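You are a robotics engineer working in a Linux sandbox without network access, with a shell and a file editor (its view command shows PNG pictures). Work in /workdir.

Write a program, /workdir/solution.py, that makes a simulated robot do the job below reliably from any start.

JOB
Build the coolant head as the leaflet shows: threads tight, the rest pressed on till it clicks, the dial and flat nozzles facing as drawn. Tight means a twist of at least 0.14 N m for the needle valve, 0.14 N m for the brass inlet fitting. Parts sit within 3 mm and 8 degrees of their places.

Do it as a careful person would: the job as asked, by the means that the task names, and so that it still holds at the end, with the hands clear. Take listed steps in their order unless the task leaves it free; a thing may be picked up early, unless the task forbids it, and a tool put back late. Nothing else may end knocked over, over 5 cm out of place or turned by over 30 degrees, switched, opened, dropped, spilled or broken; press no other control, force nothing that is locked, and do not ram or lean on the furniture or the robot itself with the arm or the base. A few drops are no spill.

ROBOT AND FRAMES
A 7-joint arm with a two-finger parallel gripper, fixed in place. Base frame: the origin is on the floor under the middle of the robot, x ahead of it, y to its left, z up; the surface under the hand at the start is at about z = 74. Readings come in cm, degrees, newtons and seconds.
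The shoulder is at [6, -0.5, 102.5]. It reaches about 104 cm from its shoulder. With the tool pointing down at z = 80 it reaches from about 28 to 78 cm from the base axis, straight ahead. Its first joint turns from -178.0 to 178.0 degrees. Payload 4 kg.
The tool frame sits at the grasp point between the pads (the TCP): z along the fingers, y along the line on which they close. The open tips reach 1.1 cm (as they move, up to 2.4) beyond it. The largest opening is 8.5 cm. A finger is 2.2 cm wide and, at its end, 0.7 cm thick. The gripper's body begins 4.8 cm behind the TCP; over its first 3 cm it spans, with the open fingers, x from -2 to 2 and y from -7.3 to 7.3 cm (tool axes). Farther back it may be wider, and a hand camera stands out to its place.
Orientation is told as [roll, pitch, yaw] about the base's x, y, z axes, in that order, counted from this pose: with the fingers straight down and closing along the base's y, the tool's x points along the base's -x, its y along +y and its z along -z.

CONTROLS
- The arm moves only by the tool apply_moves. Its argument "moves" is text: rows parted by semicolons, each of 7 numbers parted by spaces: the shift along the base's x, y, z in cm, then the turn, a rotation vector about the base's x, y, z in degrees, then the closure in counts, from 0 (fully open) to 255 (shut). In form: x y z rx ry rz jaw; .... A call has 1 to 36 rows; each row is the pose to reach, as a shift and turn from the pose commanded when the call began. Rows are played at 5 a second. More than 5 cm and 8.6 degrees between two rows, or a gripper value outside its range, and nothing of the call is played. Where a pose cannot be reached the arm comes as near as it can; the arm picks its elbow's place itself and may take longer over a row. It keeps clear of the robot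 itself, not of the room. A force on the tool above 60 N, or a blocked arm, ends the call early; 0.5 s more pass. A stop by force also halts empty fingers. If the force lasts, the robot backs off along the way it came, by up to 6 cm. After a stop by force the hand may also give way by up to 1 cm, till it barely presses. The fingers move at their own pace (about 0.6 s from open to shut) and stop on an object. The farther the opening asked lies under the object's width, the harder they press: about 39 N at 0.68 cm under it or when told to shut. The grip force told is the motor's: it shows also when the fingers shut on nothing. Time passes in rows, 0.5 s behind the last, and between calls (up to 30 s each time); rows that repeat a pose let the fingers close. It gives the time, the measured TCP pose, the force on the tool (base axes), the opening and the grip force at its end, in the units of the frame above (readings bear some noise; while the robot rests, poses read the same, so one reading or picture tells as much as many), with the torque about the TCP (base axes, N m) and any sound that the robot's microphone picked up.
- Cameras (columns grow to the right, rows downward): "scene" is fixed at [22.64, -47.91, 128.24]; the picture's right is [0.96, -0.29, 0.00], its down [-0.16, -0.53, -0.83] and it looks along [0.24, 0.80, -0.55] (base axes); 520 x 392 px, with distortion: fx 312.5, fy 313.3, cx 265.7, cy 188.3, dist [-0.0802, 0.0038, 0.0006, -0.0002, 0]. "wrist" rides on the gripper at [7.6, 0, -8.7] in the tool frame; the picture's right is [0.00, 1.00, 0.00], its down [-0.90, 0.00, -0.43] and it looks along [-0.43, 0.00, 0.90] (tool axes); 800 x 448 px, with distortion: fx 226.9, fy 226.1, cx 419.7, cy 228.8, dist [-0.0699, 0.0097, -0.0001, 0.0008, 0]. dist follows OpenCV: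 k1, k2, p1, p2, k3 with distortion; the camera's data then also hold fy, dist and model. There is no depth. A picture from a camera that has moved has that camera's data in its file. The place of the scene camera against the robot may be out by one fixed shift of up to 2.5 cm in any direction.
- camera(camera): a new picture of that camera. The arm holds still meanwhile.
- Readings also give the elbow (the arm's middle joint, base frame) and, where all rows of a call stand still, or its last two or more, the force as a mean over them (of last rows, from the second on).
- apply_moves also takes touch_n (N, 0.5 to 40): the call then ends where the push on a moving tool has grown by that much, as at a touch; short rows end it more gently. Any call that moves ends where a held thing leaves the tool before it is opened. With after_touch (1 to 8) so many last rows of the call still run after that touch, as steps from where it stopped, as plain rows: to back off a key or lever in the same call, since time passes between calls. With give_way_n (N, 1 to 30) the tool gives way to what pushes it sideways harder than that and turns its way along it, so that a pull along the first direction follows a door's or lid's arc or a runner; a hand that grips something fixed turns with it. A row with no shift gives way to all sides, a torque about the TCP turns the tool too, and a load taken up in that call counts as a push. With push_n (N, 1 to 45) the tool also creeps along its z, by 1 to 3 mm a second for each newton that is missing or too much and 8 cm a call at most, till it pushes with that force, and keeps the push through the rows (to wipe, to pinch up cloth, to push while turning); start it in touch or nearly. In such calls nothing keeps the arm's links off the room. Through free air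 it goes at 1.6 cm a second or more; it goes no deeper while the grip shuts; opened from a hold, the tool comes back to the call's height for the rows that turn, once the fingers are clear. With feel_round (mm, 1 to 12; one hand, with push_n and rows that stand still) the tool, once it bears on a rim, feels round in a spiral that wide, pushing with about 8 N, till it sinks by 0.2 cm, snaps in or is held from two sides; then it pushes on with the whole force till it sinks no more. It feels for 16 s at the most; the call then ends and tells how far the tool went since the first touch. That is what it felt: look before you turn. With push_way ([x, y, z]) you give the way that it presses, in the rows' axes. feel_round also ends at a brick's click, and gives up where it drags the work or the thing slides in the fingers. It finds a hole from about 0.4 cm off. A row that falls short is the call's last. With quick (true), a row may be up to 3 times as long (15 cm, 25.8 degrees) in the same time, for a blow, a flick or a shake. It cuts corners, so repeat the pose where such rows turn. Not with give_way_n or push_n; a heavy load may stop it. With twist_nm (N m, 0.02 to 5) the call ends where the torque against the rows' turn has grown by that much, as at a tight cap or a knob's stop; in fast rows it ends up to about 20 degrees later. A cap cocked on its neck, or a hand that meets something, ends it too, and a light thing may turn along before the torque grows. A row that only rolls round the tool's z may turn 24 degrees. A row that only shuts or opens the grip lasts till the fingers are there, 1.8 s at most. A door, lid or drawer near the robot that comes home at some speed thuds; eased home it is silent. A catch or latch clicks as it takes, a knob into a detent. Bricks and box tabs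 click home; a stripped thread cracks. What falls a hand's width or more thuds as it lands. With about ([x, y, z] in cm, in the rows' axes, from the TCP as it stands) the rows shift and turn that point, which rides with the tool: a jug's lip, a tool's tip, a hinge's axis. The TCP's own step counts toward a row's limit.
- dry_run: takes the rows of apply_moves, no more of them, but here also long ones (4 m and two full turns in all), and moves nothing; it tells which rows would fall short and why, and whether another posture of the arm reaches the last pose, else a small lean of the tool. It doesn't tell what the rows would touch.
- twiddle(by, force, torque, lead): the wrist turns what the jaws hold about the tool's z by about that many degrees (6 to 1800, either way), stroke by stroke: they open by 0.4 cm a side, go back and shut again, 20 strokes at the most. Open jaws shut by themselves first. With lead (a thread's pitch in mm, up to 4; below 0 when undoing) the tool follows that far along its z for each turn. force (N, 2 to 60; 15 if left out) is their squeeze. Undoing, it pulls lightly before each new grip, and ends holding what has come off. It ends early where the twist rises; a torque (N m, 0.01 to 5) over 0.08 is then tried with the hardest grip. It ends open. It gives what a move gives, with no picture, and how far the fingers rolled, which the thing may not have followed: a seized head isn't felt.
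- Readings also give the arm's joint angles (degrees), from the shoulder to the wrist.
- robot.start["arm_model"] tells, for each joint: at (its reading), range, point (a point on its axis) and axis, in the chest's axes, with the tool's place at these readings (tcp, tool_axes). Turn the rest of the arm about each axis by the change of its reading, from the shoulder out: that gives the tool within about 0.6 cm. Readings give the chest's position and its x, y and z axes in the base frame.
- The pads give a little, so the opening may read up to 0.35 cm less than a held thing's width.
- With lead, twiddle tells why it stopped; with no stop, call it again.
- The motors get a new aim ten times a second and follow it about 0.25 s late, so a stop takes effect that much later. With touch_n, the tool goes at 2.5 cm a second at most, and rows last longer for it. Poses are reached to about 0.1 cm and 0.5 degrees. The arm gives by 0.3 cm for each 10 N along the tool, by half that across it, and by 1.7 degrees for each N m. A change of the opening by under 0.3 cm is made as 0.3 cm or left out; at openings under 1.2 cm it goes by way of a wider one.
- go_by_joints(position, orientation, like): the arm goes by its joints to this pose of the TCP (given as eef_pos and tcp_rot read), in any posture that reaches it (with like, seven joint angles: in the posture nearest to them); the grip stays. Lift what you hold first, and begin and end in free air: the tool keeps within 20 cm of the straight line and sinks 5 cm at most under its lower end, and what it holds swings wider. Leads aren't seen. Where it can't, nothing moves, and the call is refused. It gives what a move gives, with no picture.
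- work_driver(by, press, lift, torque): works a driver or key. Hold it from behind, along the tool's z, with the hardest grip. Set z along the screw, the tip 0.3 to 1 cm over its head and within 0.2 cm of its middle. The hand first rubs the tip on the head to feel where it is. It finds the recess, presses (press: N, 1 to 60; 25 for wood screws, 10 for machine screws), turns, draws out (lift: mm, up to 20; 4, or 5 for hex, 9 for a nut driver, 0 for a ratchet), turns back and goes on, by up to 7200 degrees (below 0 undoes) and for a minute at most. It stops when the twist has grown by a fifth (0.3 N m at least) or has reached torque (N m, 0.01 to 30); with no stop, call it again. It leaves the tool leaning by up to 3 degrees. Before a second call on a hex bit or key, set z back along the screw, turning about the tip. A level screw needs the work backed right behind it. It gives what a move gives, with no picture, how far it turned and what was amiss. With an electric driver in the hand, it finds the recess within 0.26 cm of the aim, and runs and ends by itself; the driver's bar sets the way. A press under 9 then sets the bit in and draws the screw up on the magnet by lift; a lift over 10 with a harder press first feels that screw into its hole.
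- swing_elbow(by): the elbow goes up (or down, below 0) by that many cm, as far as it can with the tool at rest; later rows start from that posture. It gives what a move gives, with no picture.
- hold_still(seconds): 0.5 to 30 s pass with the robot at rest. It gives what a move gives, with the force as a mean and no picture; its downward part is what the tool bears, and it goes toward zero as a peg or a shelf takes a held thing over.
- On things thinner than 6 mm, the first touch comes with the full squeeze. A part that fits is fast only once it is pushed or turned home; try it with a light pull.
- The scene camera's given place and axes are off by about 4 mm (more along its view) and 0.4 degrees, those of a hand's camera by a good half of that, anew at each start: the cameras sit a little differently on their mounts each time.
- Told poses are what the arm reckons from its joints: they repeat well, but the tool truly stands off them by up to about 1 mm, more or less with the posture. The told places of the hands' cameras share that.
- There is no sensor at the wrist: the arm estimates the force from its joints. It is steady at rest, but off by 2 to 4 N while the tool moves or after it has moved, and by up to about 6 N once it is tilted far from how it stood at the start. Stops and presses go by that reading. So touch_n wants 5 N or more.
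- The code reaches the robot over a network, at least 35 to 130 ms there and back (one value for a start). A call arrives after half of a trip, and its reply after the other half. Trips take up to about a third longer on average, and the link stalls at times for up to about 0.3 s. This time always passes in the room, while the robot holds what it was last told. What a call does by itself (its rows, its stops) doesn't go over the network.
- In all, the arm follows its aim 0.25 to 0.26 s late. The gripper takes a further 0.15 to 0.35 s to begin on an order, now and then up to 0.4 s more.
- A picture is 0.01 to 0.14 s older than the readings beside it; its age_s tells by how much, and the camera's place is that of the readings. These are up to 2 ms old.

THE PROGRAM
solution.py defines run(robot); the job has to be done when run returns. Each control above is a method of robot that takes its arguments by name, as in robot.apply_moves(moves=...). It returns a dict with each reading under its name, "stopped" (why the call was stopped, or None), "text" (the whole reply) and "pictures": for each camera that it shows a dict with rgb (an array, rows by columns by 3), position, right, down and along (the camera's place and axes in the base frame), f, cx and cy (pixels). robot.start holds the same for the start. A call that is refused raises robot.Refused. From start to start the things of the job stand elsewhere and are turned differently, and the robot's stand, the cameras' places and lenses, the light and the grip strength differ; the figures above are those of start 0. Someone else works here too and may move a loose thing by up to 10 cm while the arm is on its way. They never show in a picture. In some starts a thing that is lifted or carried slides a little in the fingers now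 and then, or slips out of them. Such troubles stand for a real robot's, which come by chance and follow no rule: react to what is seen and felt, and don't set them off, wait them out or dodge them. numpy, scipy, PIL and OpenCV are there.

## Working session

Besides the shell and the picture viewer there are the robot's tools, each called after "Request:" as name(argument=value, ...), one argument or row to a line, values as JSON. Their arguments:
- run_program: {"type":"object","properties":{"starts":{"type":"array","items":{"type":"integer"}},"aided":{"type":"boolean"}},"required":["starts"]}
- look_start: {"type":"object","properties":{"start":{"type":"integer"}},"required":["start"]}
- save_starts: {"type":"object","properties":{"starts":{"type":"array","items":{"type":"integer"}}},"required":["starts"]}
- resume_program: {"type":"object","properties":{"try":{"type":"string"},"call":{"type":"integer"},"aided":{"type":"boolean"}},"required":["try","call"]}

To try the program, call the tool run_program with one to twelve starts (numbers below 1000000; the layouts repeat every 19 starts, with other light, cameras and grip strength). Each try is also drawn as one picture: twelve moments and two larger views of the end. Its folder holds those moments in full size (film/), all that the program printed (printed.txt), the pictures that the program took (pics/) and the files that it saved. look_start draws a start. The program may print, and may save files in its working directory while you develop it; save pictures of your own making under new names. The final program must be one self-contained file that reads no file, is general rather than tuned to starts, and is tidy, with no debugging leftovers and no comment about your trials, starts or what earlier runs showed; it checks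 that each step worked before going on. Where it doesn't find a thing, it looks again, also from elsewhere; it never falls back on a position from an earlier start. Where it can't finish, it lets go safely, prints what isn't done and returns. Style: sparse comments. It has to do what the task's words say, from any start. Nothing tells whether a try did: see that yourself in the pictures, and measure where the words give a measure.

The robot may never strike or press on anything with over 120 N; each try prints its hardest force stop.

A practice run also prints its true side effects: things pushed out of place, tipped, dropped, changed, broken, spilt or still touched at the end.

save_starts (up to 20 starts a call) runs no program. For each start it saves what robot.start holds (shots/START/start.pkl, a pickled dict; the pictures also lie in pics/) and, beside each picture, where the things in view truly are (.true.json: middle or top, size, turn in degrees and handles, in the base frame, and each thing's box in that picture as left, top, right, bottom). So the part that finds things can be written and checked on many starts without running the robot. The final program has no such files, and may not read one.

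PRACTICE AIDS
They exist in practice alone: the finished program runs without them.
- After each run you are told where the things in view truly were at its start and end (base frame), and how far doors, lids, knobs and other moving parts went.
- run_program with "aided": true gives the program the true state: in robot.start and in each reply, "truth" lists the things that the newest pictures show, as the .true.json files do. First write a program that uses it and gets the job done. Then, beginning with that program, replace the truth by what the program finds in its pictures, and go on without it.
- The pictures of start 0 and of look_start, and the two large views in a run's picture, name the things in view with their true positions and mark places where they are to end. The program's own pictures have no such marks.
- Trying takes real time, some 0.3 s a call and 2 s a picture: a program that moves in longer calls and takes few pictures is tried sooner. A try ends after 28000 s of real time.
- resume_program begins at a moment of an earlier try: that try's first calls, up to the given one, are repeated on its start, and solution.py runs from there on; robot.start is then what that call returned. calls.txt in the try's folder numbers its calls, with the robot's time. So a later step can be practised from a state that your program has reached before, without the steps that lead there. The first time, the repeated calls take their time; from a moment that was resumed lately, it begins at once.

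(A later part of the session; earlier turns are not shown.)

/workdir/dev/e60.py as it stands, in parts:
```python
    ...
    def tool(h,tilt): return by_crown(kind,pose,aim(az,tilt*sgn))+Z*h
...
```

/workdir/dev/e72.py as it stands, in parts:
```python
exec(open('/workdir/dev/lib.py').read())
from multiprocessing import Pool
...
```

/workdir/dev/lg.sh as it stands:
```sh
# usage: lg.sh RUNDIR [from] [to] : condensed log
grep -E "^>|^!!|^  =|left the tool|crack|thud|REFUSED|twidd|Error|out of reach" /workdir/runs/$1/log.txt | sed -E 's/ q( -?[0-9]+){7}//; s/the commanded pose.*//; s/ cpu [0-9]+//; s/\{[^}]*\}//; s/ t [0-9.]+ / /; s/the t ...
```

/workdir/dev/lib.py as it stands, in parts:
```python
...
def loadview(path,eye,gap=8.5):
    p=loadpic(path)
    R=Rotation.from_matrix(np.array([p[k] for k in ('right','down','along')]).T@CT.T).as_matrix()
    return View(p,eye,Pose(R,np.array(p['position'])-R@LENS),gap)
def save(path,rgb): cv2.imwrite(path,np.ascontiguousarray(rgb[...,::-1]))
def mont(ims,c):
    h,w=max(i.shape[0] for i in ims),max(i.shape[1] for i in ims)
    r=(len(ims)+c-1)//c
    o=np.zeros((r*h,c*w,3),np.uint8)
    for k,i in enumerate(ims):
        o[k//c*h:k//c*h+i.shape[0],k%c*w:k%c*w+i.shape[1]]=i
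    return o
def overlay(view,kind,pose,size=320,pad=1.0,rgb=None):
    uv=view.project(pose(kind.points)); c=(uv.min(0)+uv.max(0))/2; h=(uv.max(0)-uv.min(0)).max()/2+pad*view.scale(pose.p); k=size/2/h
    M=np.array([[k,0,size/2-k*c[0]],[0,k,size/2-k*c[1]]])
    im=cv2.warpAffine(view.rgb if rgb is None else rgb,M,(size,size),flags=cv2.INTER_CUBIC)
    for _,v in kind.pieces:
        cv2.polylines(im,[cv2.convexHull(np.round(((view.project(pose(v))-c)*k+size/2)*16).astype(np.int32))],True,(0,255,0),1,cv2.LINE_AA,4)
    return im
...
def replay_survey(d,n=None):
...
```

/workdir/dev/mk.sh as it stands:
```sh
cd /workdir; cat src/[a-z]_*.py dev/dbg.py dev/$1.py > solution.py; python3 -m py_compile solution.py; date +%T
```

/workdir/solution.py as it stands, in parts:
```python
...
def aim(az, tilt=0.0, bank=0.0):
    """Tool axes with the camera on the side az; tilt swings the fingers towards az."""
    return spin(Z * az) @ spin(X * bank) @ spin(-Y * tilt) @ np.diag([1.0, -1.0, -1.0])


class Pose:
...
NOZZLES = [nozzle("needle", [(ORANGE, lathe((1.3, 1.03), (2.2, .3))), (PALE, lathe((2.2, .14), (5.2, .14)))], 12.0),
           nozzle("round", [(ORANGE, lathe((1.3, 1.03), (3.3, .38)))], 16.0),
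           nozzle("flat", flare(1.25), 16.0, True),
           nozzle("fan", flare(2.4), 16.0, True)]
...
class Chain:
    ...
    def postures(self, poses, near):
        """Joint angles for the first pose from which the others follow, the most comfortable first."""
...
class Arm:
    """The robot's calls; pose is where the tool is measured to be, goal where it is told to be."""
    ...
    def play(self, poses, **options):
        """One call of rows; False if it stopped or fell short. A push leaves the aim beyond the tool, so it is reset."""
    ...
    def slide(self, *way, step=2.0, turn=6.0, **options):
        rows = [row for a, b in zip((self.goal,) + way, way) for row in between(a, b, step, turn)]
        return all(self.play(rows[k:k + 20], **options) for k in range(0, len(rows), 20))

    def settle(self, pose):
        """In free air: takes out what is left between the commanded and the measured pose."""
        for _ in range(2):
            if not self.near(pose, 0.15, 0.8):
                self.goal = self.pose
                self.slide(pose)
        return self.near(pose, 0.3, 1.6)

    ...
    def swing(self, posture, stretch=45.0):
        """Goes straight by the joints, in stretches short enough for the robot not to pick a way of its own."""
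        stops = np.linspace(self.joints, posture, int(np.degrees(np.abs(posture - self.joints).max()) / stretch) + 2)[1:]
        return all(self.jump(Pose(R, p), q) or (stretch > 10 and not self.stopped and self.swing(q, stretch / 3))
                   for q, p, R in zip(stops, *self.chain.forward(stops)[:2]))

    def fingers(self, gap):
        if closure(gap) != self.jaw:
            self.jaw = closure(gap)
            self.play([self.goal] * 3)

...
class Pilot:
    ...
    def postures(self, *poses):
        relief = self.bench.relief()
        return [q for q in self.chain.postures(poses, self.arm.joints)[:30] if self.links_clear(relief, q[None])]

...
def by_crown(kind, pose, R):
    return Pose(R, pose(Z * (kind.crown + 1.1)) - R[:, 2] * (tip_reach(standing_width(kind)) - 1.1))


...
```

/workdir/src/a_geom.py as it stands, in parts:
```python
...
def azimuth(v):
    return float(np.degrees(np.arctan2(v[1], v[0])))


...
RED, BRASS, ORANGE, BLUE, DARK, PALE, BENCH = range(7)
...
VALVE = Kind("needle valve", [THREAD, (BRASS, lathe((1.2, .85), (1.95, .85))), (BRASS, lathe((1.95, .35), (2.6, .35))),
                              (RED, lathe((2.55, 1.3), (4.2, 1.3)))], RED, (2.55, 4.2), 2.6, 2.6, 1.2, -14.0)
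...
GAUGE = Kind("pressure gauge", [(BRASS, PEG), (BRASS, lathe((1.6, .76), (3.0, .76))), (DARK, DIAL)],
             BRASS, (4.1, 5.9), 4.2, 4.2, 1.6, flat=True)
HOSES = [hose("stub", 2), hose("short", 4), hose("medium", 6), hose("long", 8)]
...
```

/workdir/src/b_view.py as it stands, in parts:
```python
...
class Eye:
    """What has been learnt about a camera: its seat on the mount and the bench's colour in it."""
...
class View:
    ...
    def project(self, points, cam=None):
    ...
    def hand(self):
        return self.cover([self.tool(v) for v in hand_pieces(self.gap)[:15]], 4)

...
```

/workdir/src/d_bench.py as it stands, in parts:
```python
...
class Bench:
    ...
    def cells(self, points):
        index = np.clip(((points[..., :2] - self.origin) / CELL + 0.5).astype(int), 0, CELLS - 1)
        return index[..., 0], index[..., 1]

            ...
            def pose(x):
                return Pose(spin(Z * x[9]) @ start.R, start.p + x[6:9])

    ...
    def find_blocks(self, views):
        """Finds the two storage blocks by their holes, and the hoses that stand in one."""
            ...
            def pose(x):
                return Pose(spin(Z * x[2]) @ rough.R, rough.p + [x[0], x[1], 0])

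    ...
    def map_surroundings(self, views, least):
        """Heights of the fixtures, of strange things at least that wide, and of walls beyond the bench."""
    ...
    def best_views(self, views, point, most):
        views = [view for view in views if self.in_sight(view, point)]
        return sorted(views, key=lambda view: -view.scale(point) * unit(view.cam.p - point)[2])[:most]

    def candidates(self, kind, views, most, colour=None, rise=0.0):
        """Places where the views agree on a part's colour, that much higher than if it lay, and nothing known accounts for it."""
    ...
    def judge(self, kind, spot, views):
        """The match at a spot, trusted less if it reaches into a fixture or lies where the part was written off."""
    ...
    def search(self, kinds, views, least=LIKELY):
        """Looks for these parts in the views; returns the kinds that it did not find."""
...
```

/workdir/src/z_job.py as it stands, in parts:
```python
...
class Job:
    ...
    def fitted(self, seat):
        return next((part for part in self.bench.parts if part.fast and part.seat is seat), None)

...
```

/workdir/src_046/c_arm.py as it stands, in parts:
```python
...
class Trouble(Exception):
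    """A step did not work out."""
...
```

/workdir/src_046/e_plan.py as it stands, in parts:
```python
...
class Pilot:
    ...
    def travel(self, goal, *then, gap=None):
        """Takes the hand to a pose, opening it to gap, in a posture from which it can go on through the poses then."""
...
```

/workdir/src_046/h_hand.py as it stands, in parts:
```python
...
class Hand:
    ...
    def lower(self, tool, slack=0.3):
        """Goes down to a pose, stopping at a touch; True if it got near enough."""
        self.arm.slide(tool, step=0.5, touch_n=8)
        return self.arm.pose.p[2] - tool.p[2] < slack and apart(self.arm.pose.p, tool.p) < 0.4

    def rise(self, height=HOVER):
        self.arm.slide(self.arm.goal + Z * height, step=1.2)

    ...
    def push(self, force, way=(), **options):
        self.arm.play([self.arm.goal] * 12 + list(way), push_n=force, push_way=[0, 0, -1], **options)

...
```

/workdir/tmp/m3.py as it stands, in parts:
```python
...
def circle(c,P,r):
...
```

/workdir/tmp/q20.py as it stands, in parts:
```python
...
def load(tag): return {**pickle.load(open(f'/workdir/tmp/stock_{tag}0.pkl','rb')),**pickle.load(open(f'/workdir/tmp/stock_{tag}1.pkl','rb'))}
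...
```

View /workdir/tmp/a.png

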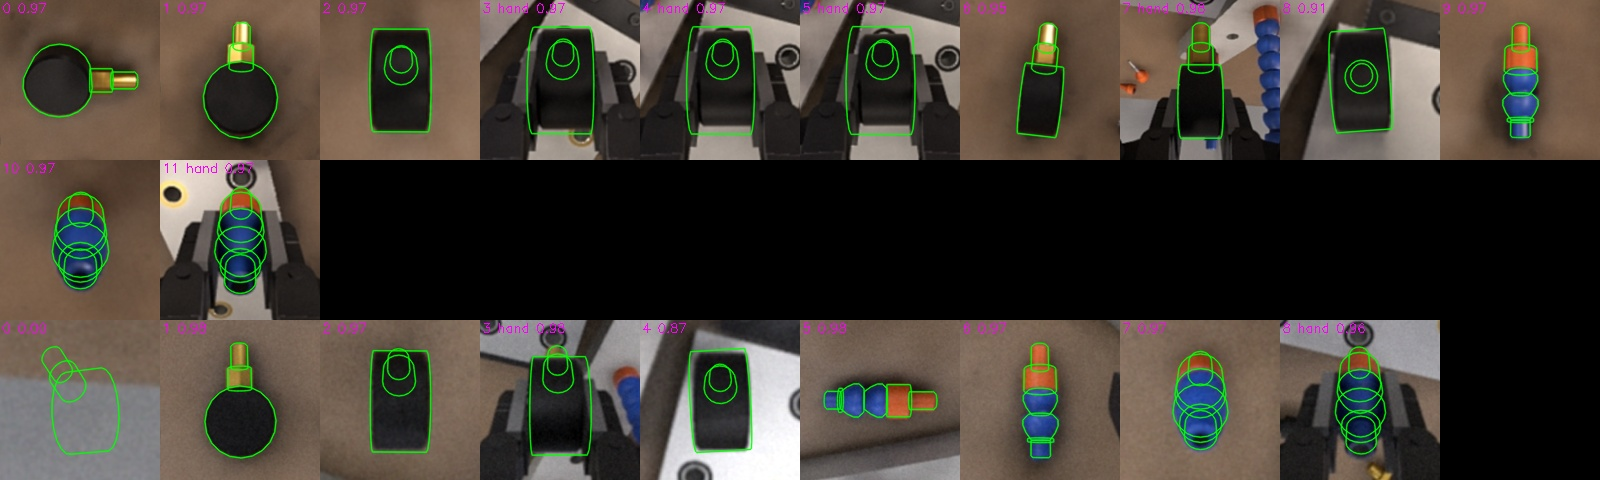

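```bash
cd /workdir && sh dev/lg.sh 054_start135 | grep -v "= route" | cut -c1-150 | head -28; cat > dev/e73.py <<'E'
exec(open('/workdir/dev/lib.py').read())
job,views,F=replay_survey('054_start135'); b=job.bench
b.parts=b.find_blocks(views); b.map_surroundings(views,6.5)
b.search([VALVE]*4+[HOSES[0]],views)
ims=[]
for C in (b.candidates(GAUGE,views,4),b.candidates(GAUGE,views,2,DARK,4.0)):
    for c in C:
        m=b.judge(GAUGE,c,views); V=b.best_views(views,c,3); print(c,round(m.trust,2),round(m.sight,2),m.pose and m.pose.R[2,2].round(1),len(V),b.inland[b.cells(c)])
        if m.trust>.8: ims+=[overlay(v,GAUGE,m.pose,240,3) for v in V]+[np.zeros((240,240,3),np.uint8)]*(3-len(V))
save('/workdir/tmp/a.png',mont(ims,6))
E
python dev/e73.py
```

```text
> survey 
> take_stock 
 = stock 14 missing [] table 74.05 
> take pressure gauge G(r0.0 c0.1 t20 w7.1 o8.5 sq0)
 = leans 0.000 0.000 0.000 0.000 0.000
 = refit 0 pressure gauge like 0.00 sight 0.79 moved [ -1.17 -24.85 -0.1 ] turn 144.3 
!! take the pressure gauge is not where it was
> find_again pressure gauge 
> take pressure gauge G(r0.0 c1.3 t38 w4.2 o6.6 sq1)
 = bright 1.0 0.20
 = refit 1 pressure gauge like 0.98 sight 1.00 moved [ 0.13 -0.04 0. ] turn 0.9 
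> find_again pressure gauge 
> take pressure gauge G(r0.0 c0.2 t0 w2.2 o4.6 sq1)
 = refit 2 pressure gauge like 0.97 sight 1.00 moved [0.04 0.04 0. ] turn 0.7 
 = inhand 3 pressure gauge like 0.97 -> 0.98 (0.98) lat 0.25 ax 0.36 turn 0.0
 = push 10 feel lat 0.19 rad -0.10 dz -1.48 held Fz 0.6 sunk 1.13
 = letgo end [ 0.17 0.22 -1.13]
 = bright 1 1.17
 = bright -1 0.18
> fasten pressure gauge
 = refit 4 pressure gauge like 0.87 sight 0.72 moved [ 0.09 -0.2 0. ] turn 3.2 
 = push 30 lat -0.02 rad 0.02 dz -0.12 CLICK Fz -1.3 
> take stub hose G(r0.4 c0.0 t0 w6.8 o8.5 sq0)
 = refit 5 stub hose like 0.98 sight 1.00 moved [0.1 0.05 0. ] turn 0.7 
> lay_down
> take stub hose G(r0.0 c1.1 t51 w2.0 o4.4 sq1)
 = refit 6 stub hose like 0.97 sight 1.00 moved [ 0.8 -0.77 0. ] turn 1.0 
> find_again stub hose 
[69.01 33.   75.05] 0.7 0.67 0.0 3 29.789259
[ 76.81 -32.1   75.05] 0.97 1.0 0.0 3 27.0
[24.61 12.3  75.05] 0.81 1.0 1.0 3 1.8
[ 24.31 -29.1   75.05] 0.78 1.0 1.0 2 1.8
```

View /workdir/tmp/a.png

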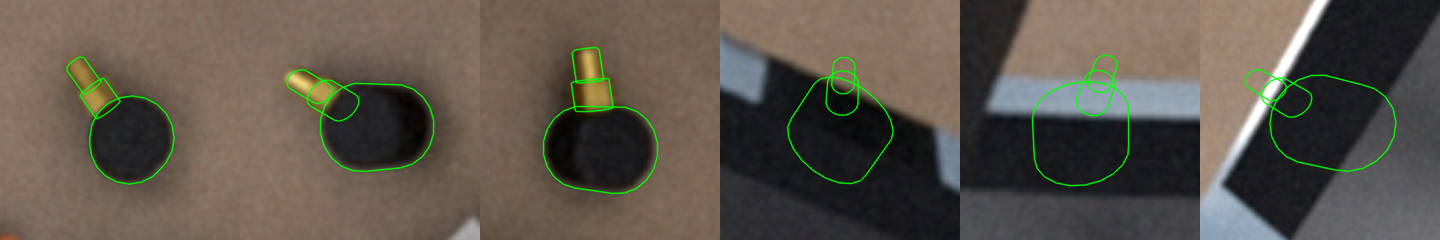

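```bash
cd /workdir && grep -n "pressure gauge \[" runs/054_start135/log.txt | head -3; python - <<'E'
exec(open('/workdir/dev/lib.py').read())
F=sorted(glob.glob('/workdir/runs/054_start135/pics/*_wrist.png'),key=lambda f:int(f.split('/')[-1].split('_')[0]))[1:]
ims=[]
for f in (F[14],F[16]):
    v=loadview(f[:-4],Eye()); im=v.rgb.copy(); cv2.circle(im,tuple(int(x) for x in v.project(np.array([74.8,-32.5,75.1]))),14,(0,255,0),1); ims.append(im[:,100:740]); print(f,v.tool.p)
save('/workdir/tmp/a.png',mont(ims,2))
E
```

```text
55:      pressure gauge [ 74.82 -32.53  75.15]  
/workdir/runs/054_start135/pics/060_wrist.png [ 74.89 -32.56  80.62]
/workdir/runs/054_start135/pics/067_wrist.png [ 59.18 -25.17  96.12]
```

View /workdir/tmp/a.png

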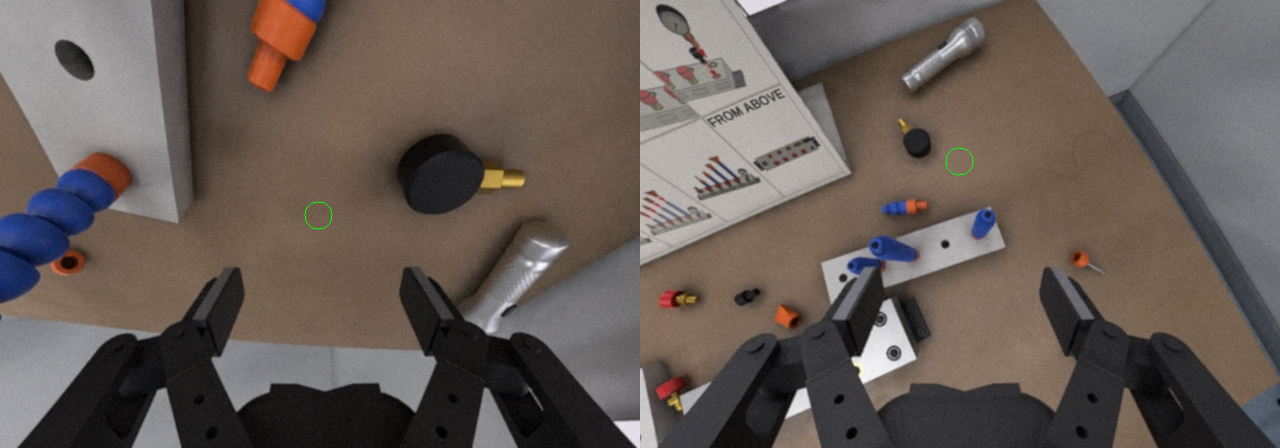

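```bash
cd /workdir && cat src/[a-z]_*.py > solution.py && cp solution.py final_055.py && python -c "import solution" && diff final_052.py solution.py
```

```text
133c133
<         self.middle = Z * self.length / 2
---
>         self.middle, self.can_stand = Z * self.length / 2, self.length < 8
938,939c938,939
<     def candidates(self, kind, views, most):
<         """Places where the views agree on a part's colour that nothing known accounts for."""
---
>     def candidates(self, kind, views, most, colour=None, rise=0.0):
>         """Places where the views agree on a part's colour, that much higher than if it lay, and nothing known accounts for it."""
944c944
<         score[usable] = self.agreed(views, kind.colour, grid[usable], kind)
---
>         score[usable] = self.agreed(views, colour or kind.colour, grid[usable] + Z * rise, kind)
965c965
<         if kind.length < 6:
---
>         if kind.can_stand:
1003a1004,1006
>             if kind is GAUGE:  # standing, it hides its stem under its dial
>                 dials = (self.judge(kind, spot, views) for spot in self.candidates(kind, views, 2, DARK, 4.0))
>                 matches += [match for match in dials if match.trust > 0.92]
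1492c1495
<         if match.likeness < 0.93 and not (part.seat or part.propped) and (part.lying or kind.length < 6):
---
>         if match.likeness < 0.93 and not (part.seat or part.propped) and (part.lying or kind.can_stand):
1532c1535,1536
<         slack = [3 if kind is GAUGE else .001 if kind in NOZZLES else 1, .02, *((.05, .1) if endwise(held) else (.1, .0001))]
---
>         rigid = kind in NOZZLES or (kind is GAUGE and abs(held.R[1, 1]) > 0.7)
>         slack = [.001 if rigid else 3 if kind is GAUGE else 1, .02, *((.05, .1) if endwise(held) else (.1, .0001))]
```

Request:
run_program(
  starts=[139,140,141,142,143,144],
)

```text
start 139: the program ran to its end; ended at 1770 s after 767 calls; force stops 0; side effects: none; picture: runs/055_start139/film.png
truly, at the start (base frame, cm): needle valve middle [64.3, 43.5, 75.1], turned 151.0 degrees; needle valve middle [62.8, 78.2, 75.1], turned 111.0 degrees; needle valve middle [67.7, 67.9, 75.1], turned 70.0 degrees; needle valve middle [57.0, 50.0, 75.1], turned 63.0 degrees; brass inlet fitting middle [47.8, 55.1, 75.2], turned 106.0 degrees; black stopper middle [32.6, 58.7, 75.0], turned -168.0 degrees; pressure gauge middle [33.5, 29.3, 75.1], turned 104.0 degrees; stub coolant hose middle [64.1, 30.5, 75.0], turned -154.0 degrees; short coolant hose middle [60.6, 13.7, 79.6], turned -89.0 degrees; medium coolant hose middle [60.9, -0.7, 81.1], turned -89.0 degrees; long coolant hose middle [60.7, 8.9, 82.5], turned -89.0 degrees; needle nozzle middle [59.3, 40.8, 74.7], turned 89.0 degrees; round nozzle middle [49.5, -14.9, 74.9], turned -78.0 degrees; flat nozzle middle [43.0, 31.4, 74.8], turned 146.0 degrees; fan nozzle middle [61.1, -14.7, 74.8], turned -136.0 degrees
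truly, at the end (base frame, cm): needle valve middle [49.2, 43.1, 78.3], turned -135.0 degrees; needle valve middle [49.2, 37.7, 78.3], turned -144.0 degrees; needle valve middle [49.2, 32.3, 78.3], turned -133.0 degrees; needle valve middle [49.2, 26.9, 78.3], turned -131.0 degrees; brass inlet fitting middle [51.5, 48.5, 78.8], turned -132.0 degrees; black stopper middle [49.2, 21.5, 77.4], turned -124.0 degrees; pressure gauge middle [53.8, 21.5, 79.4], turned -90.0 degrees; stub coolant hose middle [53.8, 43.1, 79.2], turned -48.0 degrees; short coolant hose middle [53.8, 37.7, 80.7], turned 32.0 degrees; medium coolant hose middle [53.8, 32.3, 82.1], turned -39.0 degrees; long coolant hose middle [53.8, 26.9, 83.6], turned -60.0 degrees; needle nozzle middle [53.8, 43.1, 84.3], turned -163.0 degrees; round nozzle middle [53.8, 37.7, 86.3], turned -167.0 degrees; flat nozzle middle [53.8, 32.3, 89.4], turned 90.0 degrees; fan nozzle middle [53.8, 26.9, 92.3], turned 90.0 degrees; hose block middle [60.7, 8.9, 75.2], turned -89.0 degrees
trying again: there is no clear way for the hand
trying again: on the way, the held thing left the tool; the commanded pose is now the measured one
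the coolant head is built

start 140: the program ran to its end; ended at 2154 s after 946 calls; force stops 0; side effects: none; picture: runs/055_start140/film.png
truly, at the start (base frame, cm): needle valve middle [49.4, 47.8, 75.1], turned 41.0 degrees; needle valve middle [60.6, 28.6, 75.1], turned 172.0 degrees; needle valve middle [71.0, 8.4, 75.1], turned -142.0 degrees; needle valve middle [63.6, 52.4, 75.1], turned 131.0 degrees; brass inlet fitting middle [67.8, 37.3, 75.2], turned 147.0 degrees; black stopper middle [74.2, 21.0, 75.0], turned 10.0 degrees; pressure gauge middle [67.1, 10.6, 75.1], turned -105.0 degrees; stub coolant hose middle [64.3, -24.8, 75.0], turned -64.0 degrees; short coolant hose middle [72.7, -7.7, 79.6], turned -94.0 degrees; medium coolant hose middle [71.8, -22.1, 81.1], turned -94.0 degrees; long coolant hose middle [72.4, -12.5, 82.5], turned -94.0 degrees; needle nozzle middle [71.5, 4.1, 74.7], turned 1.0 degrees; round nozzle middle [53.8, -34.9, 74.9], turned -85.0 degrees; flat nozzle middle [44.3, 12.0, 74.8], turned 52.0 degrees; fan nozzle middle [46.5, -24.4, 74.8], turned 33.0 degrees; valve block middle [59.6, 38.2, 75.2], turned -98.0 degrees
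truly, at the end (base frame, cm): needle valve middle [54.2, 18.1, 78.3], turned -151.0 degrees; needle valve middle [54.2, 1.9, 78.3], turned -125.0 degrees; needle valve middle [54.2, 7.3, 78.3], turned -126.0 degrees; needle valve middle [54.2, 12.7, 78.3], turned -126.0 degrees; brass inlet fitting middle [56.5, 23.5, 78.8], turned -150.0 degrees; black stopper middle [54.2, -3.5, 77.4], turned -131.0 degrees; pressure gauge middle [58.8, -3.5, 79.4], turned -90.0 degrees; stub coolant hose middle [58.8, 18.1, 79.2], turned -120.0 degrees; short coolant hose middle [58.8, 12.7, 80.7], turned -4.0 degrees; medium coolant hose middle [58.8, 7.3, 82.1], turned -80.0 degrees; long coolant hose middle [58.8, 1.9, 83.6], turned -9.0 degrees; needle nozzle middle [58.6, 18.1, 84.4], turned 149.0 degrees; round nozzle middle [58.8, 12.7, 86.3], turned -150.0 degrees; flat nozzle middle [58.8, 7.3, 89.4], turned 90.0 degrees; fan nozzle middle [58.8, 1.9, 92.3], turned 90.0 degrees; hose block middle [72.4, -12.5, 75.2], turned -94.0 degrees
trying again: on the way, the held thing left the tool; the commanded pose is now the measured one
trying again: the long hose did not go into its seat
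trying again: the long hose did not go into its seat
the coolant head is built

start 141: the program ran to its end; ended at 1712 s after 706 calls; force stops 0; side effects: none; picture: runs/055_start141/film.png
truly, at the start (base frame, cm): needle valve middle [45.6, 34.2, 75.1], turned -173.0 degrees; needle valve middle [43.8, 28.3, 75.1], turned -125.0 degrees; needle valve middle [70.4, 44.1, 75.1], turned -18.0 degrees; needle valve middle [46.1, 24.1, 75.1], turned 108.0 degrees; brass inlet fitting middle [66.4, 35.8, 75.2], turned -133.0 degrees; black stopper middle [59.1, 23.3, 75.0], turned 62.0 degrees; pressure gauge middle [66.9, 23.1, 75.1], turned 20.0 degrees; stub coolant hose middle [62.9, 13.3, 75.0], turned 159.0 degrees; short coolant hose middle [61.4, -7.9, 79.6], turned -105.0 degrees; medium coolant hose middle [57.6, -21.9, 81.1], turned -105.0 degrees; long coolant hose middle [60.1, -12.6, 82.5], turned -105.0 degrees; needle nozzle middle [80.1, -13.2, 74.7], turned -114.0 degrees; round nozzle middle [51.7, -29.9, 74.9], turned -157.0 degrees; flat nozzle middle [48.0, -14.8, 74.8], turned 95.0 degrees; fan nozzle middle [67.5, 7.3, 74.8], turned 165.0 degrees; valve block middle [56.0, 44.5, 75.2], turned -90.0 degrees
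truly, at the end (base frame, cm): needle valve middle [49.2, 17.7, 78.3], turned -78.0 degrees; needle valve middle [49.2, 23.1, 78.3], turned 154.0 degrees; needle valve middle [49.2, 12.3, 78.3], turned -107.0 degrees; needle valve middle [49.2, 6.9, 78.3], turned -123.0 degrees; brass inlet fitting middle [51.5, 28.5, 78.8], turned 150.0 degrees; black stopper middle [49.2, 1.5, 77.4], turned -133.0 degrees; pressure gauge middle [53.8, 1.5, 79.4], turned -90.0 degrees; stub coolant hose middle [53.8, 23.1, 79.2], turned -58.0 degrees; short coolant hose middle [53.8, 17.7, 80.7], turned -15.0 degrees; medium coolant hose middle [53.8, 12.3, 82.1], turned -91.0 degrees; long coolant hose middle [53.8, 6.9, 83.6], turned -92.0 degrees; needle nozzle middle [53.8, 23.1, 84.3], turned 150.0 degrees; round nozzle middle [53.8, 17.7, 86.3], turned 150.0 degrees; flat nozzle middle [53.9, 12.3, 89.4], turned 90.0 degrees; fan nozzle middle [53.8, 6.9, 92.3], turned 90.0 degrees; hose block middle [60.1, -12.6, 75.2], turned -105.0 degrees
the coolant head is built

start 142: the program ran to its end; ended at 1603 s after 690 calls; force stops 0; side effects: none; picture: runs/055_start142/film.png
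truly, at the start (base frame, cm): needle valve middle [48.4, 23.0, 75.1], turned 155.0 degrees; needle valve middle [68.9, 18.9, 75.1], turned -107.0 degrees; needle valve middle [53.6, 30.0, 75.1], turned 44.0 degrees; needle valve middle [65.7, 34.1, 75.1], turned -122.0 degrees; brass inlet fitting middle [67.3, 14.1, 75.2], turned 97.0 degrees; black stopper middle [70.7, -10.3, 75.0], turned -112.0 degrees; pressure gauge middle [53.5, -49.3, 75.1], turned -61.0 degrees; stub coolant hose middle [72.7, -57.9, 75.0], turned 154.0 degrees; short coolant hose middle [71.7, -26.2, 79.6], turned -90.0 degrees; medium coolant hose middle [71.8, -40.6, 81.1], turned -90.0 degrees; long coolant hose middle [71.8, -31.0, 82.5], turned -90.0 degrees; needle nozzle middle [63.7, -12.0, 74.7], turned 33.0 degrees; round nozzle middle [46.3, -55.2, 74.9], turned -93.0 degrees; flat nozzle middle [55.9, -34.4, 74.8], turned 35.0 degrees; fan nozzle middle [46.7, -37.7, 74.8], turned 147.0 degrees; valve block middle [59.5, 20.0, 75.2], turned -90.0 degrees
truly, at the end (base frame, cm): needle valve middle [54.2, -1.9, 78.3], turned -121.0 degrees; needle valve middle [54.2, -18.1, 78.3], turned 118.0 degrees; needle valve middle [54.2, -12.7, 78.3], turned -106.0 degrees; needle valve middle [54.2, -7.3, 78.3], turned -146.0 degrees; brass inlet fitting middle [56.5, 3.5, 78.8], turned 155.0 degrees; black stopper middle [54.2, -23.5, 77.4], turned -143.0 degrees; pressure gauge middle [58.8, -23.5, 79.4], turned -90.0 degrees; stub coolant hose middle [58.8, -1.9, 79.2], turned -165.0 degrees; short coolant hose middle [58.8, -7.3, 80.7], turned -30.0 degrees; medium coolant hose middle [58.8, -12.7, 82.1], turned -90.0 degrees; long coolant hose middle [58.8, -18.1, 83.6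], turned -29.0 degrees; needle nozzle middle [58.8, -1.9, 84.3], turned 135.0 degrees; round nozzle middle [58.8, -7.3, 86.3], turned 43.0 degrees; flat nozzle middle [58.8, -12.7, 89.4], turned 90.0 degrees; fan nozzle middle [58.8, -18.1, 92.3], turned 90.0 degrees; hose block middle [71.8, -31.0, 75.2], turned -90.0 degrees
trying again: there is no clear way for the hand
the coolant head is built

start 143: the program ran to its end; ended at 2081 s after 926 calls; force stops 0; side effects: none; picture: runs/055_start143/film.png
truly, at the start (base frame, cm): needle valve middle [58.2, 31.3, 75.1], turned 90.0 degrees; needle valve middle [45.5, 23.8, 75.1], turned -124.0 degrees; needle valve middle [41.6, 49.8, 75.1], turned 101.0 degrees; needle valve middle [67.7, 50.9, 75.1], turned -140.0 degrees; brass inlet fitting middle [42.5, 44.0, 75.2], turned 4.0 degrees; black stopper middle [71.5, 68.3, 75.0], turned 127.0 degrees; pressure gauge middle [73.3, 7.3, 75.1], turned 19.0 degrees; stub coolant hose middle [41.4, -24.1, 75.0], turned -60.0 degrees; short coolant hose middle [58.5, 5.5, 79.6], turned -101.0 degrees; medium coolant hose middle [55.8, -8.7, 81.1], turned -101.0 degrees; long coolant hose middle [57.6, 0.8, 82.5], turned -101.0 degrees; needle nozzle middle [78.9, -6.1, 74.7], turned 111.0 degrees; round nozzle middle [66.8, -20.4, 74.9], turned 169.0 degrees; flat nozzle middle [82.1, 11.9, 74.8], turned 173.0 degrees; fan nozzle middle [66.2, 21.2, 74.8], turned 153.0 degrees; hose block middle [57.6, 0.8, 75.2], turned -101.0 degrees
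truly, at the end (base frame, cm): needle valve middle [49.2, 16.9, 78.3], turned 121.0 degrees; needle valve middle [49.2, 22.3, 78.3], turned 63.0 degrees; needle valve middle [49.2, 33.1, 78.3], turned -166.0 degrees; needle valve middle [49.2, 27.7, 78.3], turned -116.0 degrees; brass inlet fitting middle [51.5, 38.5, 78.8], turned 160.0 degrees; black stopper middle [49.2, 11.5, 77.4], turned -99.0 degrees; pressure gauge middle [53.8, 11.5, 79.4], turned -91.0 degrees; stub coolant hose middle [53.8, 33.1, 79.2], turned -57.0 degrees; short coolant hose middle [53.8, 27.7, 80.7], turned -1.0 degrees; medium coolant hose middle [53.8, 22.3, 82.1], turned 49.0 degrees; long coolant hose middle [53.8, 16.9, 83.6], turned 95.0 degrees; needle nozzle middle [53.6, 33.1, 84.4], turned -170.0 degrees; round nozzle middle [53.8, 27.7, 86.3], turned -169.0 degrees; flat nozzle middle [53.8, 22.3, 89.4], turned 90.0 degrees; fan nozzle middle [53.8, 16.9, 92.3], turned 90.0 degrees; hose block middle [57.6, 0.8, 75.2], turned -101.0 degrees
trying again: on the way, the held thing left the tool; the commanded pose is now the measured one
trying again: on the way, the held thing left the tool; the commanded pose is now the measured one
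trying again: the fingers missed the stub hose
trying again: the stub hose is not where it was
trying again: the fan nozzle slipped out
trying again: the fan nozzle slipped out
the coolant head is built

start 144: the program ran to its end; ended at 1616 s after 654 calls; force stops 0; side effects: none; picture: runs/055_start144/film.png
truly, at the start (base frame, cm): needle valve middle [63.3, 22.2, 75.1], turned 155.0 degrees; needle valve middle [74.8, 16.5, 75.1], turned 87.0 degrees; needle valve middle [67.6, 6.8, 75.1], turned 136.0 degrees; needle valve middle [72.1, 46.1, 75.1], turned 40.0 degrees; brass inlet fitting middle [48.3, 35.2, 75.2], turned 93.0 degrees; black stopper middle [41.1, 48.5, 75.0], turned -10.0 degrees; pressure gauge middle [41.2, -17.7, 75.1], turned 14.0 degrees; stub coolant hose middle [73.6, -8.2, 75.0], turned -52.0 degrees; short coolant hose middle [66.0, -8.4, 79.6], turned -91.0 degrees; medium coolant hose middle [65.9, -22.8, 81.1], turned -91.0 degrees; long coolant hose middle [66.0, -13.2, 82.5], turned -91.0 degrees; needle nozzle middle [40.4, -7.5, 74.7], turned 89.0 degrees; round nozzle middle [84.8, -21.4, 74.9], turned -73.0 degrees; flat nozzle middle [41.5, 9.7, 74.8], turned -16.0 degrees; fan nozzle middle [46.3, -7.4, 74.8], turned 160.0 degrees; hose block middle [66.0, -13.2, 75.2], turned -91.0 degrees
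truly, at the end (base frame, cm): needle valve middle [54.2, 1.9, 78.3], turned -107.0 degrees; needle valve middle [54.2, 18.1, 78.3], turned -152.0 degrees; needle valve middle [54.2, 7.3, 78.3], turned -134.0 degrees; needle valve middle [54.2, 12.7, 78.3], turned -108.0 degrees; brass inlet fitting middle [56.5, 23.5, 78.8], turned 151.0 degrees; black stopper middle [54.2, -3.5, 77.4], turned -127.0 degrees; pressure gauge middle [58.8, -3.5, 79.4], turned -90.0 degrees; stub coolant hose middle [58.8, 18.1, 79.2], turned -166.0 degrees; short coolant hose middle [58.8, 12.7, 80.7], turned -1.0 degrees; medium coolant hose middle [58.8, 7.3, 82.1], turned 104.0 degrees; long coolant hose middle [58.8, 1.9, 83.6], turned 89.0 degrees; needle nozzle middle [58.8, 18.1, 84.3], turned 149.0 degrees; round nozzle middle [58.8, 12.7, 86.3], turned -171.0 degrees; flat nozzle middle [58.8, 7.3, 89.4], turned 90.0 degrees; fan nozzle middle [58.8, 1.9, 92.3], turned 90.0 degrees; hose block middle [65.9, -13.2, 75.2], turned -90.0 degrees
the coolant head is built
```

```bash
cd /workdir && tail -2 runs/055_start143/calls.txt; python -c "
import json;t=json.load(open('shots/0/pics/000_wrist.true.json'))['things'];print(t[0])"
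cat > dev/x3.py <<'E'
def run(robot):
    arm=Arm(robot)
    def tell(tag):
        r=robot.camera(camera='wrist')
        print(tag,[{k:v for k,v in t.items() if k not in('box','size')} for t in r['truth'] if 'needle nozzle' in t['name'] or 'stub' in t['name']])
    def go(p):
        q=arm.chain.postures([p],arm.joints)[0]; print(arm.swing(q),arm.settle(p))
    look=Pose(aim(90,-35),[53.8,39,91])
    go(look+Z*14); arm.slide(look); tell('before')
    seat=Pose(np.eye(3),[53.8,33.1,81.72]); tool=by_crown(NOZZLES[0],seat,aim(90,0))
    arm.slide(look+Z*4); arm.fingers(4.0); arm.slide(tool+Z*9); arm.slide(tool+Z*.1,step=.5,touch_n=8); arm.fingers(0); print(arm.gap,arm.reply['contact_force'])
    arm.fingers(4.0); arm.slide(tool+Z*9,look+Z*4); arm.fingers(8.5); arm.slide(look); tell('pinched')
    arm.slide(look+Z*4); arm.fingers(4.0); arm.slide(tool+Z*9); arm.slide(tool+Z*.1,step=.5,touch_n=8); arm.fingers(0)
    arm.play([arm.goal]*12,push_n=20,push_way=[0,0,-1]); print(arm.clicked,arm.pose.p-tool.p)
    arm.fingers(4.0); arm.slide(tool+Z*9,look+Z*4); arm.fingers(8.5); arm.slide(look); tell('pressed')
E
cat src/[a-z]_*.py dev/x3.py > solution.py
```

```text
919 2080.9 s go_by_joints
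920 2081.0 s camera
{'name': 'needle valve', 'centre': [46.4, 34.4, 75.1], 'size': [2.6, 2.6, 4.2], 'yaw': -153.0, 'tilt': 76, 'foot_top_z': [73.1, 77.1], 'box': [655, 179, 674, 201]}
```

Request:
resume_program(
  try="runs/055_start143",
  call=920,
  aided=true,
)

```text
start 143: the program crashed; ended at 2092 s after 0 calls; force stops 0; side effects: none; picture: runs/056_start143/film.png
truly, at the start (base frame, cm): needle valve middle [58.2, 31.3, 75.1], turned 90.0 degrees; needle valve middle [45.5, 23.8, 75.1], turned -124.0 degrees; needle valve middle [41.6, 49.8, 75.1], turned 101.0 degrees; needle valve middle [67.7, 50.9, 75.1], turned -140.0 degrees; brass inlet fitting middle [42.5, 44.0, 75.2], turned 4.0 degrees; black stopper middle [71.5, 68.3, 75.0], turned 127.0 degrees; pressure gauge middle [73.3, 7.3, 75.1], turned 19.0 degrees; stub coolant hose middle [41.4, -24.1, 75.0], turned -60.0 degrees; short coolant hose middle [58.5, 5.5, 79.6], turned -101.0 degrees; medium coolant hose middle [55.8, -8.7, 81.1], turned -101.0 degrees; long coolant hose middle [57.6, 0.8, 82.5], turned -101.0 degrees; needle nozzle middle [78.9, -6.1, 74.7], turned 111.0 degrees; round nozzle middle [66.8, -20.4, 74.9], turned 169.0 degrees; flat nozzle middle [82.1, 11.9, 74.8], turned 173.0 degrees; fan nozzle middle [66.2, 21.2, 74.8], turned 153.0 degrees; hose block middle [57.6, 0.8, 75.2], turned -101.0 degrees
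truly, at the end (base frame, cm): needle valve middle [49.2, 16.9, 78.3], turned 121.0 degrees; needle valve middle [49.2, 22.3, 78.3], turned 63.0 degrees; needle valve middle [49.2, 33.1, 78.3], turned -166.0 degrees; needle valve middle [49.2, 27.7, 78.3], turned -116.0 degrees; brass inlet fitting middle [51.5, 38.5, 78.8], turned 160.0 degrees; black stopper middle [49.2, 11.5, 77.4], turned -99.0 degrees; pressure gauge middle [53.8, 11.5, 79.4], turned -91.0 degrees; stub coolant hose middle [53.8, 33.1, 79.2], turned -52.0 degrees; short coolant hose middle [53.8, 27.7, 80.7], turned -7.0 degrees; medium coolant hose middle [53.8, 22.3, 82.1], turned 49.0 degrees; long coolant hose middle [53.8, 16.9, 83.6], turned 95.0 degrees; needle nozzle middle [53.4, 33.2, 84.8], turned -173.0 degrees; round nozzle middle [53.8, 27.7, 86.3], turned -167.0 degrees; flat nozzle middle [53.8, 22.3, 89.4], turned 90.0 degrees; fan nozzle middle [68.0, 24.2, 74.8], turned 152.0 degrees; hose block middle [57.6, 0.8, 75.2], turned -101.0 degrees
Traceback (most recent call last):
  File "solution.py", line 2009, in run
    go(look+Z*14); arm.slide(look); tell('before')
    ~~^^^^^^^^^^^
  File "solution.py", line 2007, in go
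    q=arm.chain.postures([p],arm.joints)[0]; print(arm.swing(q),arm.settle(p))
      ~~~~~~~~~~~~~~~~~~~~~~~~~~~~~~~~~~^^^
IndexError: index 0 is out of bounds for axis 0 with size 0
```

```bash
cd /workdir && cp dev/j1.py dev/j3.py && cat >> dev/j3.py <<'E'
_cmp=Job.complete
def _c(self,kind,seat):
    arm=self.arm
    def tell(tag):
        r=arm.robot.camera(camera='wrist')
        print(tag,[(t['name'][:6],t['centre'],t.get('tilt')) for t in r['truth'] if 'needle nozzle' in t['name'] or 'stub' in t['name']])
    if kind is HOSES[0]: _cmp(self,kind,seat)
    elif kind is NOZZLES[0]:
        _cmp(self,kind,seat); az=azimuth(arm.pose.R[:,1]); tell('in')
        part=self.fitted(seat)
        for a in (az,az+180):
            tool=by_crown(kind,part.pose,aim(a,0))
            if self.pilot.postures(tool+Z*7,tool): break
        self.pilot.travel(tool+Z*7,tool,gap=4.0); tell('over')
        self.hand.lower(tool); arm.fingers(0); print(arm.gap); arm.fingers(4); self.hand.rise(7); tell('pinched')
        self.hand.lower(tool); arm.fingers(0); arm.clicked=False; self.hand.push(20); print(arm.clicked); arm.fingers(4); self.hand.rise(7); tell('pressed')
        raise Trouble('test over')
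Job.complete=_c
Job.forestall=lambda self,part: None
Job.withdraw=lambda self: None
Job.undone=lambda self: []
E
sh dev/mk.sh j3; sed -n 1,30p dev/dbg.py | cut -c1-200
```

```text
09:10:52


np.set_printoptions(precision=2,suppress=True,linewidth=170)
import time as _time
_KNOWN=('t:','eef_pos','tcp_rot','contact_force','wrist_torque','finger_gap','grasp_force','joint','elbow','chest','mean force')
_LOG=[]
def log(*a):
    _LOG.append(' '.join(str(x) for x in a)); open('log.txt','a').write(_LOG[-1]+'\n')
class Spy:
    def __init__(s,robot): s.r=robot; s.start=robot.start; s.Refused=robot.Refused; s.n=0
    def __getattr__(s,name):
        f=getattr(s.r,name)
        def call(**kw):
            try: o=f(**kw)
            except s.Refused as e:
                s.n+=1; log('   #%d'%s.n,name,'REFUSED',str(e)[:200],np.array(kw.get('position',0)),np.round(kw.get('like',0))); raise
            s.n+=1
            if 'eef_pos' not in o: log('   #%d'%s.n,name); return o
            ex=[l[:110] for l in o['text'].split('\n') if not l.startswith(_KNOWN)]
            arg={k:v for k,v in kw.items() if k not in('moves','position','orientation','like')}
            if 'moves' in kw: r=kw['moves'].split(';'); arg='%dr [%s] %s'%(len(r),' '.join('%g'%round(float(v),2) for v in r[-1].split()),arg or '')
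            if 'like' in kw: arg='dq %d'%np.abs(np.array(kw['like'])-o['joint angles']).max()
            log('   #%d'%s.n,name[:5],arg,'t',o['t'],'p',*o['eef_pos'],'q',*[round(v) for v in o['joint angles']],'F',*[round(v,1) for v in o.get('mean force',o['contact_force'])],'gap',o['finger_gap'
            return o
        return call
_ci=Chain.__init__
def _c(self,start,tool):
    _ci(self,start,tool); self.tool=Pose(np.eye(3),np.zeros(3))
    p,R=self.forward(np.radians(start['joint angles'])[None])[:2]
    _ci(self,start,Pose(R[0],p[0]).inv()*tool)
```

Request:
run_program(
  starts=[143,140,128],
  aided=true,
)

```text
start 143: the program ran to its end; ended at 224 s after 118 calls; force stops 0; side effects: none; picture: runs/057_start143/film.png
truly, at the start (base frame, cm): needle valve middle [58.2, 31.3, 75.1], turned 90.0 degrees; needle valve middle [45.5, 23.8, 75.1], turned -124.0 degrees; needle valve middle [41.6, 49.8, 75.1], turned 101.0 degrees; needle valve middle [67.7, 50.9, 75.1], turned -140.0 degrees; brass inlet fitting middle [42.5, 44.0, 75.2], turned 4.0 degrees; black stopper middle [71.5, 68.3, 75.0], turned 127.0 degrees; pressure gauge middle [73.3, 7.3, 75.1], turned 19.0 degrees; stub coolant hose middle [41.4, -24.1, 75.0], turned -60.0 degrees; short coolant hose middle [58.5, 5.5, 79.6], turned -101.0 degrees; medium coolant hose middle [55.8, -8.7, 81.1], turned -101.0 degrees; long coolant hose middle [57.6, 0.8, 82.5], turned -101.0 degrees; needle nozzle middle [78.9, -6.1, 74.7], turned 111.0 degrees; round nozzle middle [66.8, -20.4, 74.9], turned 169.0 degrees; flat nozzle middle [82.1, 11.9, 74.8], turned 173.0 degrees; fan nozzle middle [66.2, 21.2, 74.8], turned 153.0 degrees; hose block middle [57.6, 0.8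, 75.2], turned -101.0 degrees
truly, at the end (base frame, cm): needle valve middle [58.2, 31.3, 75.1], turned 90.0 degrees; needle valve middle [45.5, 23.8, 75.1], turned -124.0 degrees; needle valve middle [41.6, 49.8, 75.1], turned 101.0 degrees; needle valve middle [67.7, 50.9, 75.1], turned -140.0 degrees; brass inlet fitting middle [42.5, 44.0, 75.2], turned 4.0 degrees; black stopper middle [71.5, 68.3, 75.0], turned 127.0 degrees; pressure gauge middle [73.3, 7.3, 75.1], turned 19.0 degrees; stub coolant hose middle [53.8, 33.1, 79.2], turned -166.0 degrees; short coolant hose middle [58.5, 5.5, 79.6], turned -101.0 degrees; medium coolant hose middle [55.8, -8.7, 81.1], turned -101.0 degrees; long coolant hose middle [57.6, 0.8, 82.5], turned -101.0 degrees; needle nozzle middle [53.8, 33.1, 84.3], turned -100.0 degrees; flat nozzle middle [82.1, 11.9, 74.8], turned 173.0 degrees; fan nozzle middle [66.2, 21.2, 74.8], turned 153.0 degrees; valve block middle [56.0, 54.5, 75.2], turned -90.0 degrees; leaflet middle [84.2, 40.4, 87.3], turned -92.0 degrees
in [('stub c', [53.8, 33.1, 79.2], 0), ('needle', [53.8, 33.1, 84.3], 1)]
over [('stub c', [53.8, 33.1, 79.2], 0), ('needle', [53.8, 33.1, 84.3], 1)]
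2.08
pinched [('stub c', [53.8, 33.1, 79.2], 0), ('needle', [53.8, 33.1, 84.3], 0)]
False
pressed [('stub c', [53.8, 33.1, 79.2], 0), ('needle', [53.8, 33.1, 84.3], 0)]
giving up: test over
the coolant head is built

start 140: the program ran to its end; ended at 328 s after 178 calls; force stops 0; side effects: none; picture: runs/057_start140/film.png
truly, at the start (base frame, cm): needle valve middle [49.4, 47.8, 75.1], turned 41.0 degrees; needle valve middle [60.6, 28.6, 75.1], turned 172.0 degrees; needle valve middle [71.0, 8.4, 75.1], turned -142.0 degrees; needle valve middle [63.6, 52.4, 75.1], turned 131.0 degrees; brass inlet fitting middle [67.8, 37.3, 75.2], turned 147.0 degrees; black stopper middle [74.2, 21.0, 75.0], turned 10.0 degrees; pressure gauge middle [67.1, 10.6, 75.1], turned -105.0 degrees; stub coolant hose middle [64.3, -24.8, 75.0], turned -64.0 degrees; short coolant hose middle [72.7, -7.7, 79.6], turned -94.0 degrees; medium coolant hose middle [71.8, -22.1, 81.1], turned -94.0 degrees; long coolant hose middle [72.4, -12.5, 82.5], turned -94.0 degrees; needle nozzle middle [71.5, 4.1, 74.7], turned 1.0 degrees; round nozzle middle [53.8, -34.9, 74.9], turned -85.0 degrees; flat nozzle middle [44.3, 12.0, 74.8], turned 52.0 degrees; fan nozzle middle [46.5, -24.4, 74.8], turned 33.0 degrees; valve block middle [59.6, 38.2, 75.2], turned -98.0 degrees
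truly, at the end (base frame, cm): needle valve middle [49.4, 47.8, 75.1], turned 41.0 degrees; needle valve middle [60.6, 28.6, 75.1], turned 172.0 degrees; needle valve middle [71.0, 8.4, 75.1], turned -137.0 degrees; needle valve middle [63.6, 52.4, 75.1], turned 131.0 degrees; brass inlet fitting middle [67.8, 37.3, 75.2], turned 147.0 degrees; black stopper middle [74.2, 21.0, 75.0], turned 10.0 degrees; pressure gauge middle [67.1, 10.6, 75.1], turned -105.0 degrees; stub coolant hose middle [58.8, 18.1, 79.2], turned 157.0 degrees; short coolant hose middle [72.7, -7.7, 79.6], turned -94.0 degrees; medium coolant hose middle [71.8, -22.1, 81.1], turned -94.0 degrees; long coolant hose middle [72.4, -12.5, 82.5], turned -94.0 degrees; needle nozzle middle [58.8, 18.1, 84.3], turned -120.0 degrees; round nozzle middle [53.8, -34.9, 74.9], turned -85.0 degrees; flat nozzle middle [44.3, 12.0, 74.8], turned 52.0 degrees; fan nozzle middle [46.5, -24.4, 74.8], turned 33.0 degrees; valve block middle [59.6, 38.2, 75.2], turned -98.0 degrees
in [('stub c', [58.8, 18.1, 79.2], 0), ('needle', [58.7, 18.0, 84.3], 3)]
over [('stub c', [58.8, 18.1, 79.2], 0), ('needle', [58.7, 18.0, 84.3], 3)]
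2.04
pinched [('stub c', [58.8, 18.1, 79.2], 0), ('needle', [58.8, 18.0, 84.3], 1)]
False
pressed [('stub c', [58.8, 18.1, 79.2], 0), ('needle', [58.8, 18.1, 84.3], 0)]
giving up: test over
the coolant head is built

start 128: the program ran to its end; ended at 227 s after 121 calls; force stops 0; side effects: none; picture: runs/057_start128/film.png
truly, at the start (base frame, cm): needle valve middle [43.2, 41.8, 75.1], turned 119.0 degrees; needle valve middle [69.9, 14.7, 75.1], turned -54.0 degrees; needle valve middle [44.4, 35.0, 75.1], turned 146.0 degrees; needle valve middle [67.5, 40.1, 75.1], turned 70.0 degrees; brass inlet fitting middle [52.5, 46.3, 75.2], turned -95.0 degrees; black stopper middle [66.2, -1.9, 75.0], turned 93.0 degrees; pressure gauge middle [62.3, 17.7, 75.1], turned 165.0 degrees; stub coolant hose middle [38.8, 4.9, 75.0], turned -81.0 degrees; short coolant hose middle [62.1, -14.6, 79.6], turned -86.0 degrees; medium coolant hose middle [63.0, -29.0, 81.1], turned -86.0 degrees; long coolant hose middle [62.4, -19.4, 82.5], turned -86.0 degrees; needle nozzle middle [53.8, -22.8, 74.7], turned -137.0 degrees; round nozzle middle [81.1, -11.1, 74.9], turned 22.0 degrees; flat nozzle middle [53.9, -28.4, 74.8], turned -81.0 degrees; fan nozzle middle [63.4, -37.4, 74.8], turned 58.0 degrees; valve block middle [56.0, 34.5, 75.2], turned -90.0 degrees
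truly, at the end (base frame, cm): needle valve middle [43.2, 41.8, 75.1], turned 119.0 degrees; needle valve middle [69.9, 14.7, 75.1], turned -54.0 degrees; needle valve middle [44.4, 35.0, 75.1], turned 146.0 degrees; needle valve middle [67.5, 40.1, 75.1], turned 70.0 degrees; brass inlet fitting middle [52.5, 46.3, 75.2], turned -95.0 degrees; black stopper middle [66.2, -1.9, 75.0], turned 93.0 degrees; pressure gauge middle [62.3, 17.7, 75.1], turned 165.0 degrees; stub coolant hose middle [53.8, 13.1, 79.2], turned -119.0 degrees; short coolant hose middle [62.1, -14.6, 79.6], turned -86.0 degrees; medium coolant hose middle [63.0, -29.0, 81.1], turned -86.0 degrees; long coolant hose middle [62.4, -19.4, 82.5], turned -86.0 degrees; needle nozzle middle [53.8, 13.1, 84.3], turned -115.0 degrees; round nozzle middle [81.1, -11.1, 74.9], turned 22.0 degrees; flat nozzle middle [53.9, -28.4, 74.8], turned -81.0 degrees; fan nozzle middle [63.4, -37.4, 74.8], turned 58.0 degrees; valve block middle [56.0, 34.5, 75.2], turned -90.0 degrees
in [('stub c', [53.8, 13.1, 79.2], 0), ('needle', [53.8, 13.0, 84.3], 2)]
over [('stub c', [53.8, 13.1, 79.2], 0), ('needle', [53.8, 13.0, 84.3], 2)]
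2.12
pinched [('stub c', [53.8, 13.1, 79.2], 0), ('needle', [53.8, 13.0, 84.3], 2)]
False
pressed [('stub c', [53.8, 13.1, 79.2], 0), ('needle', [53.8, 13.1, 84.3], 0)]
giving up: test over
the coolant head is built
```

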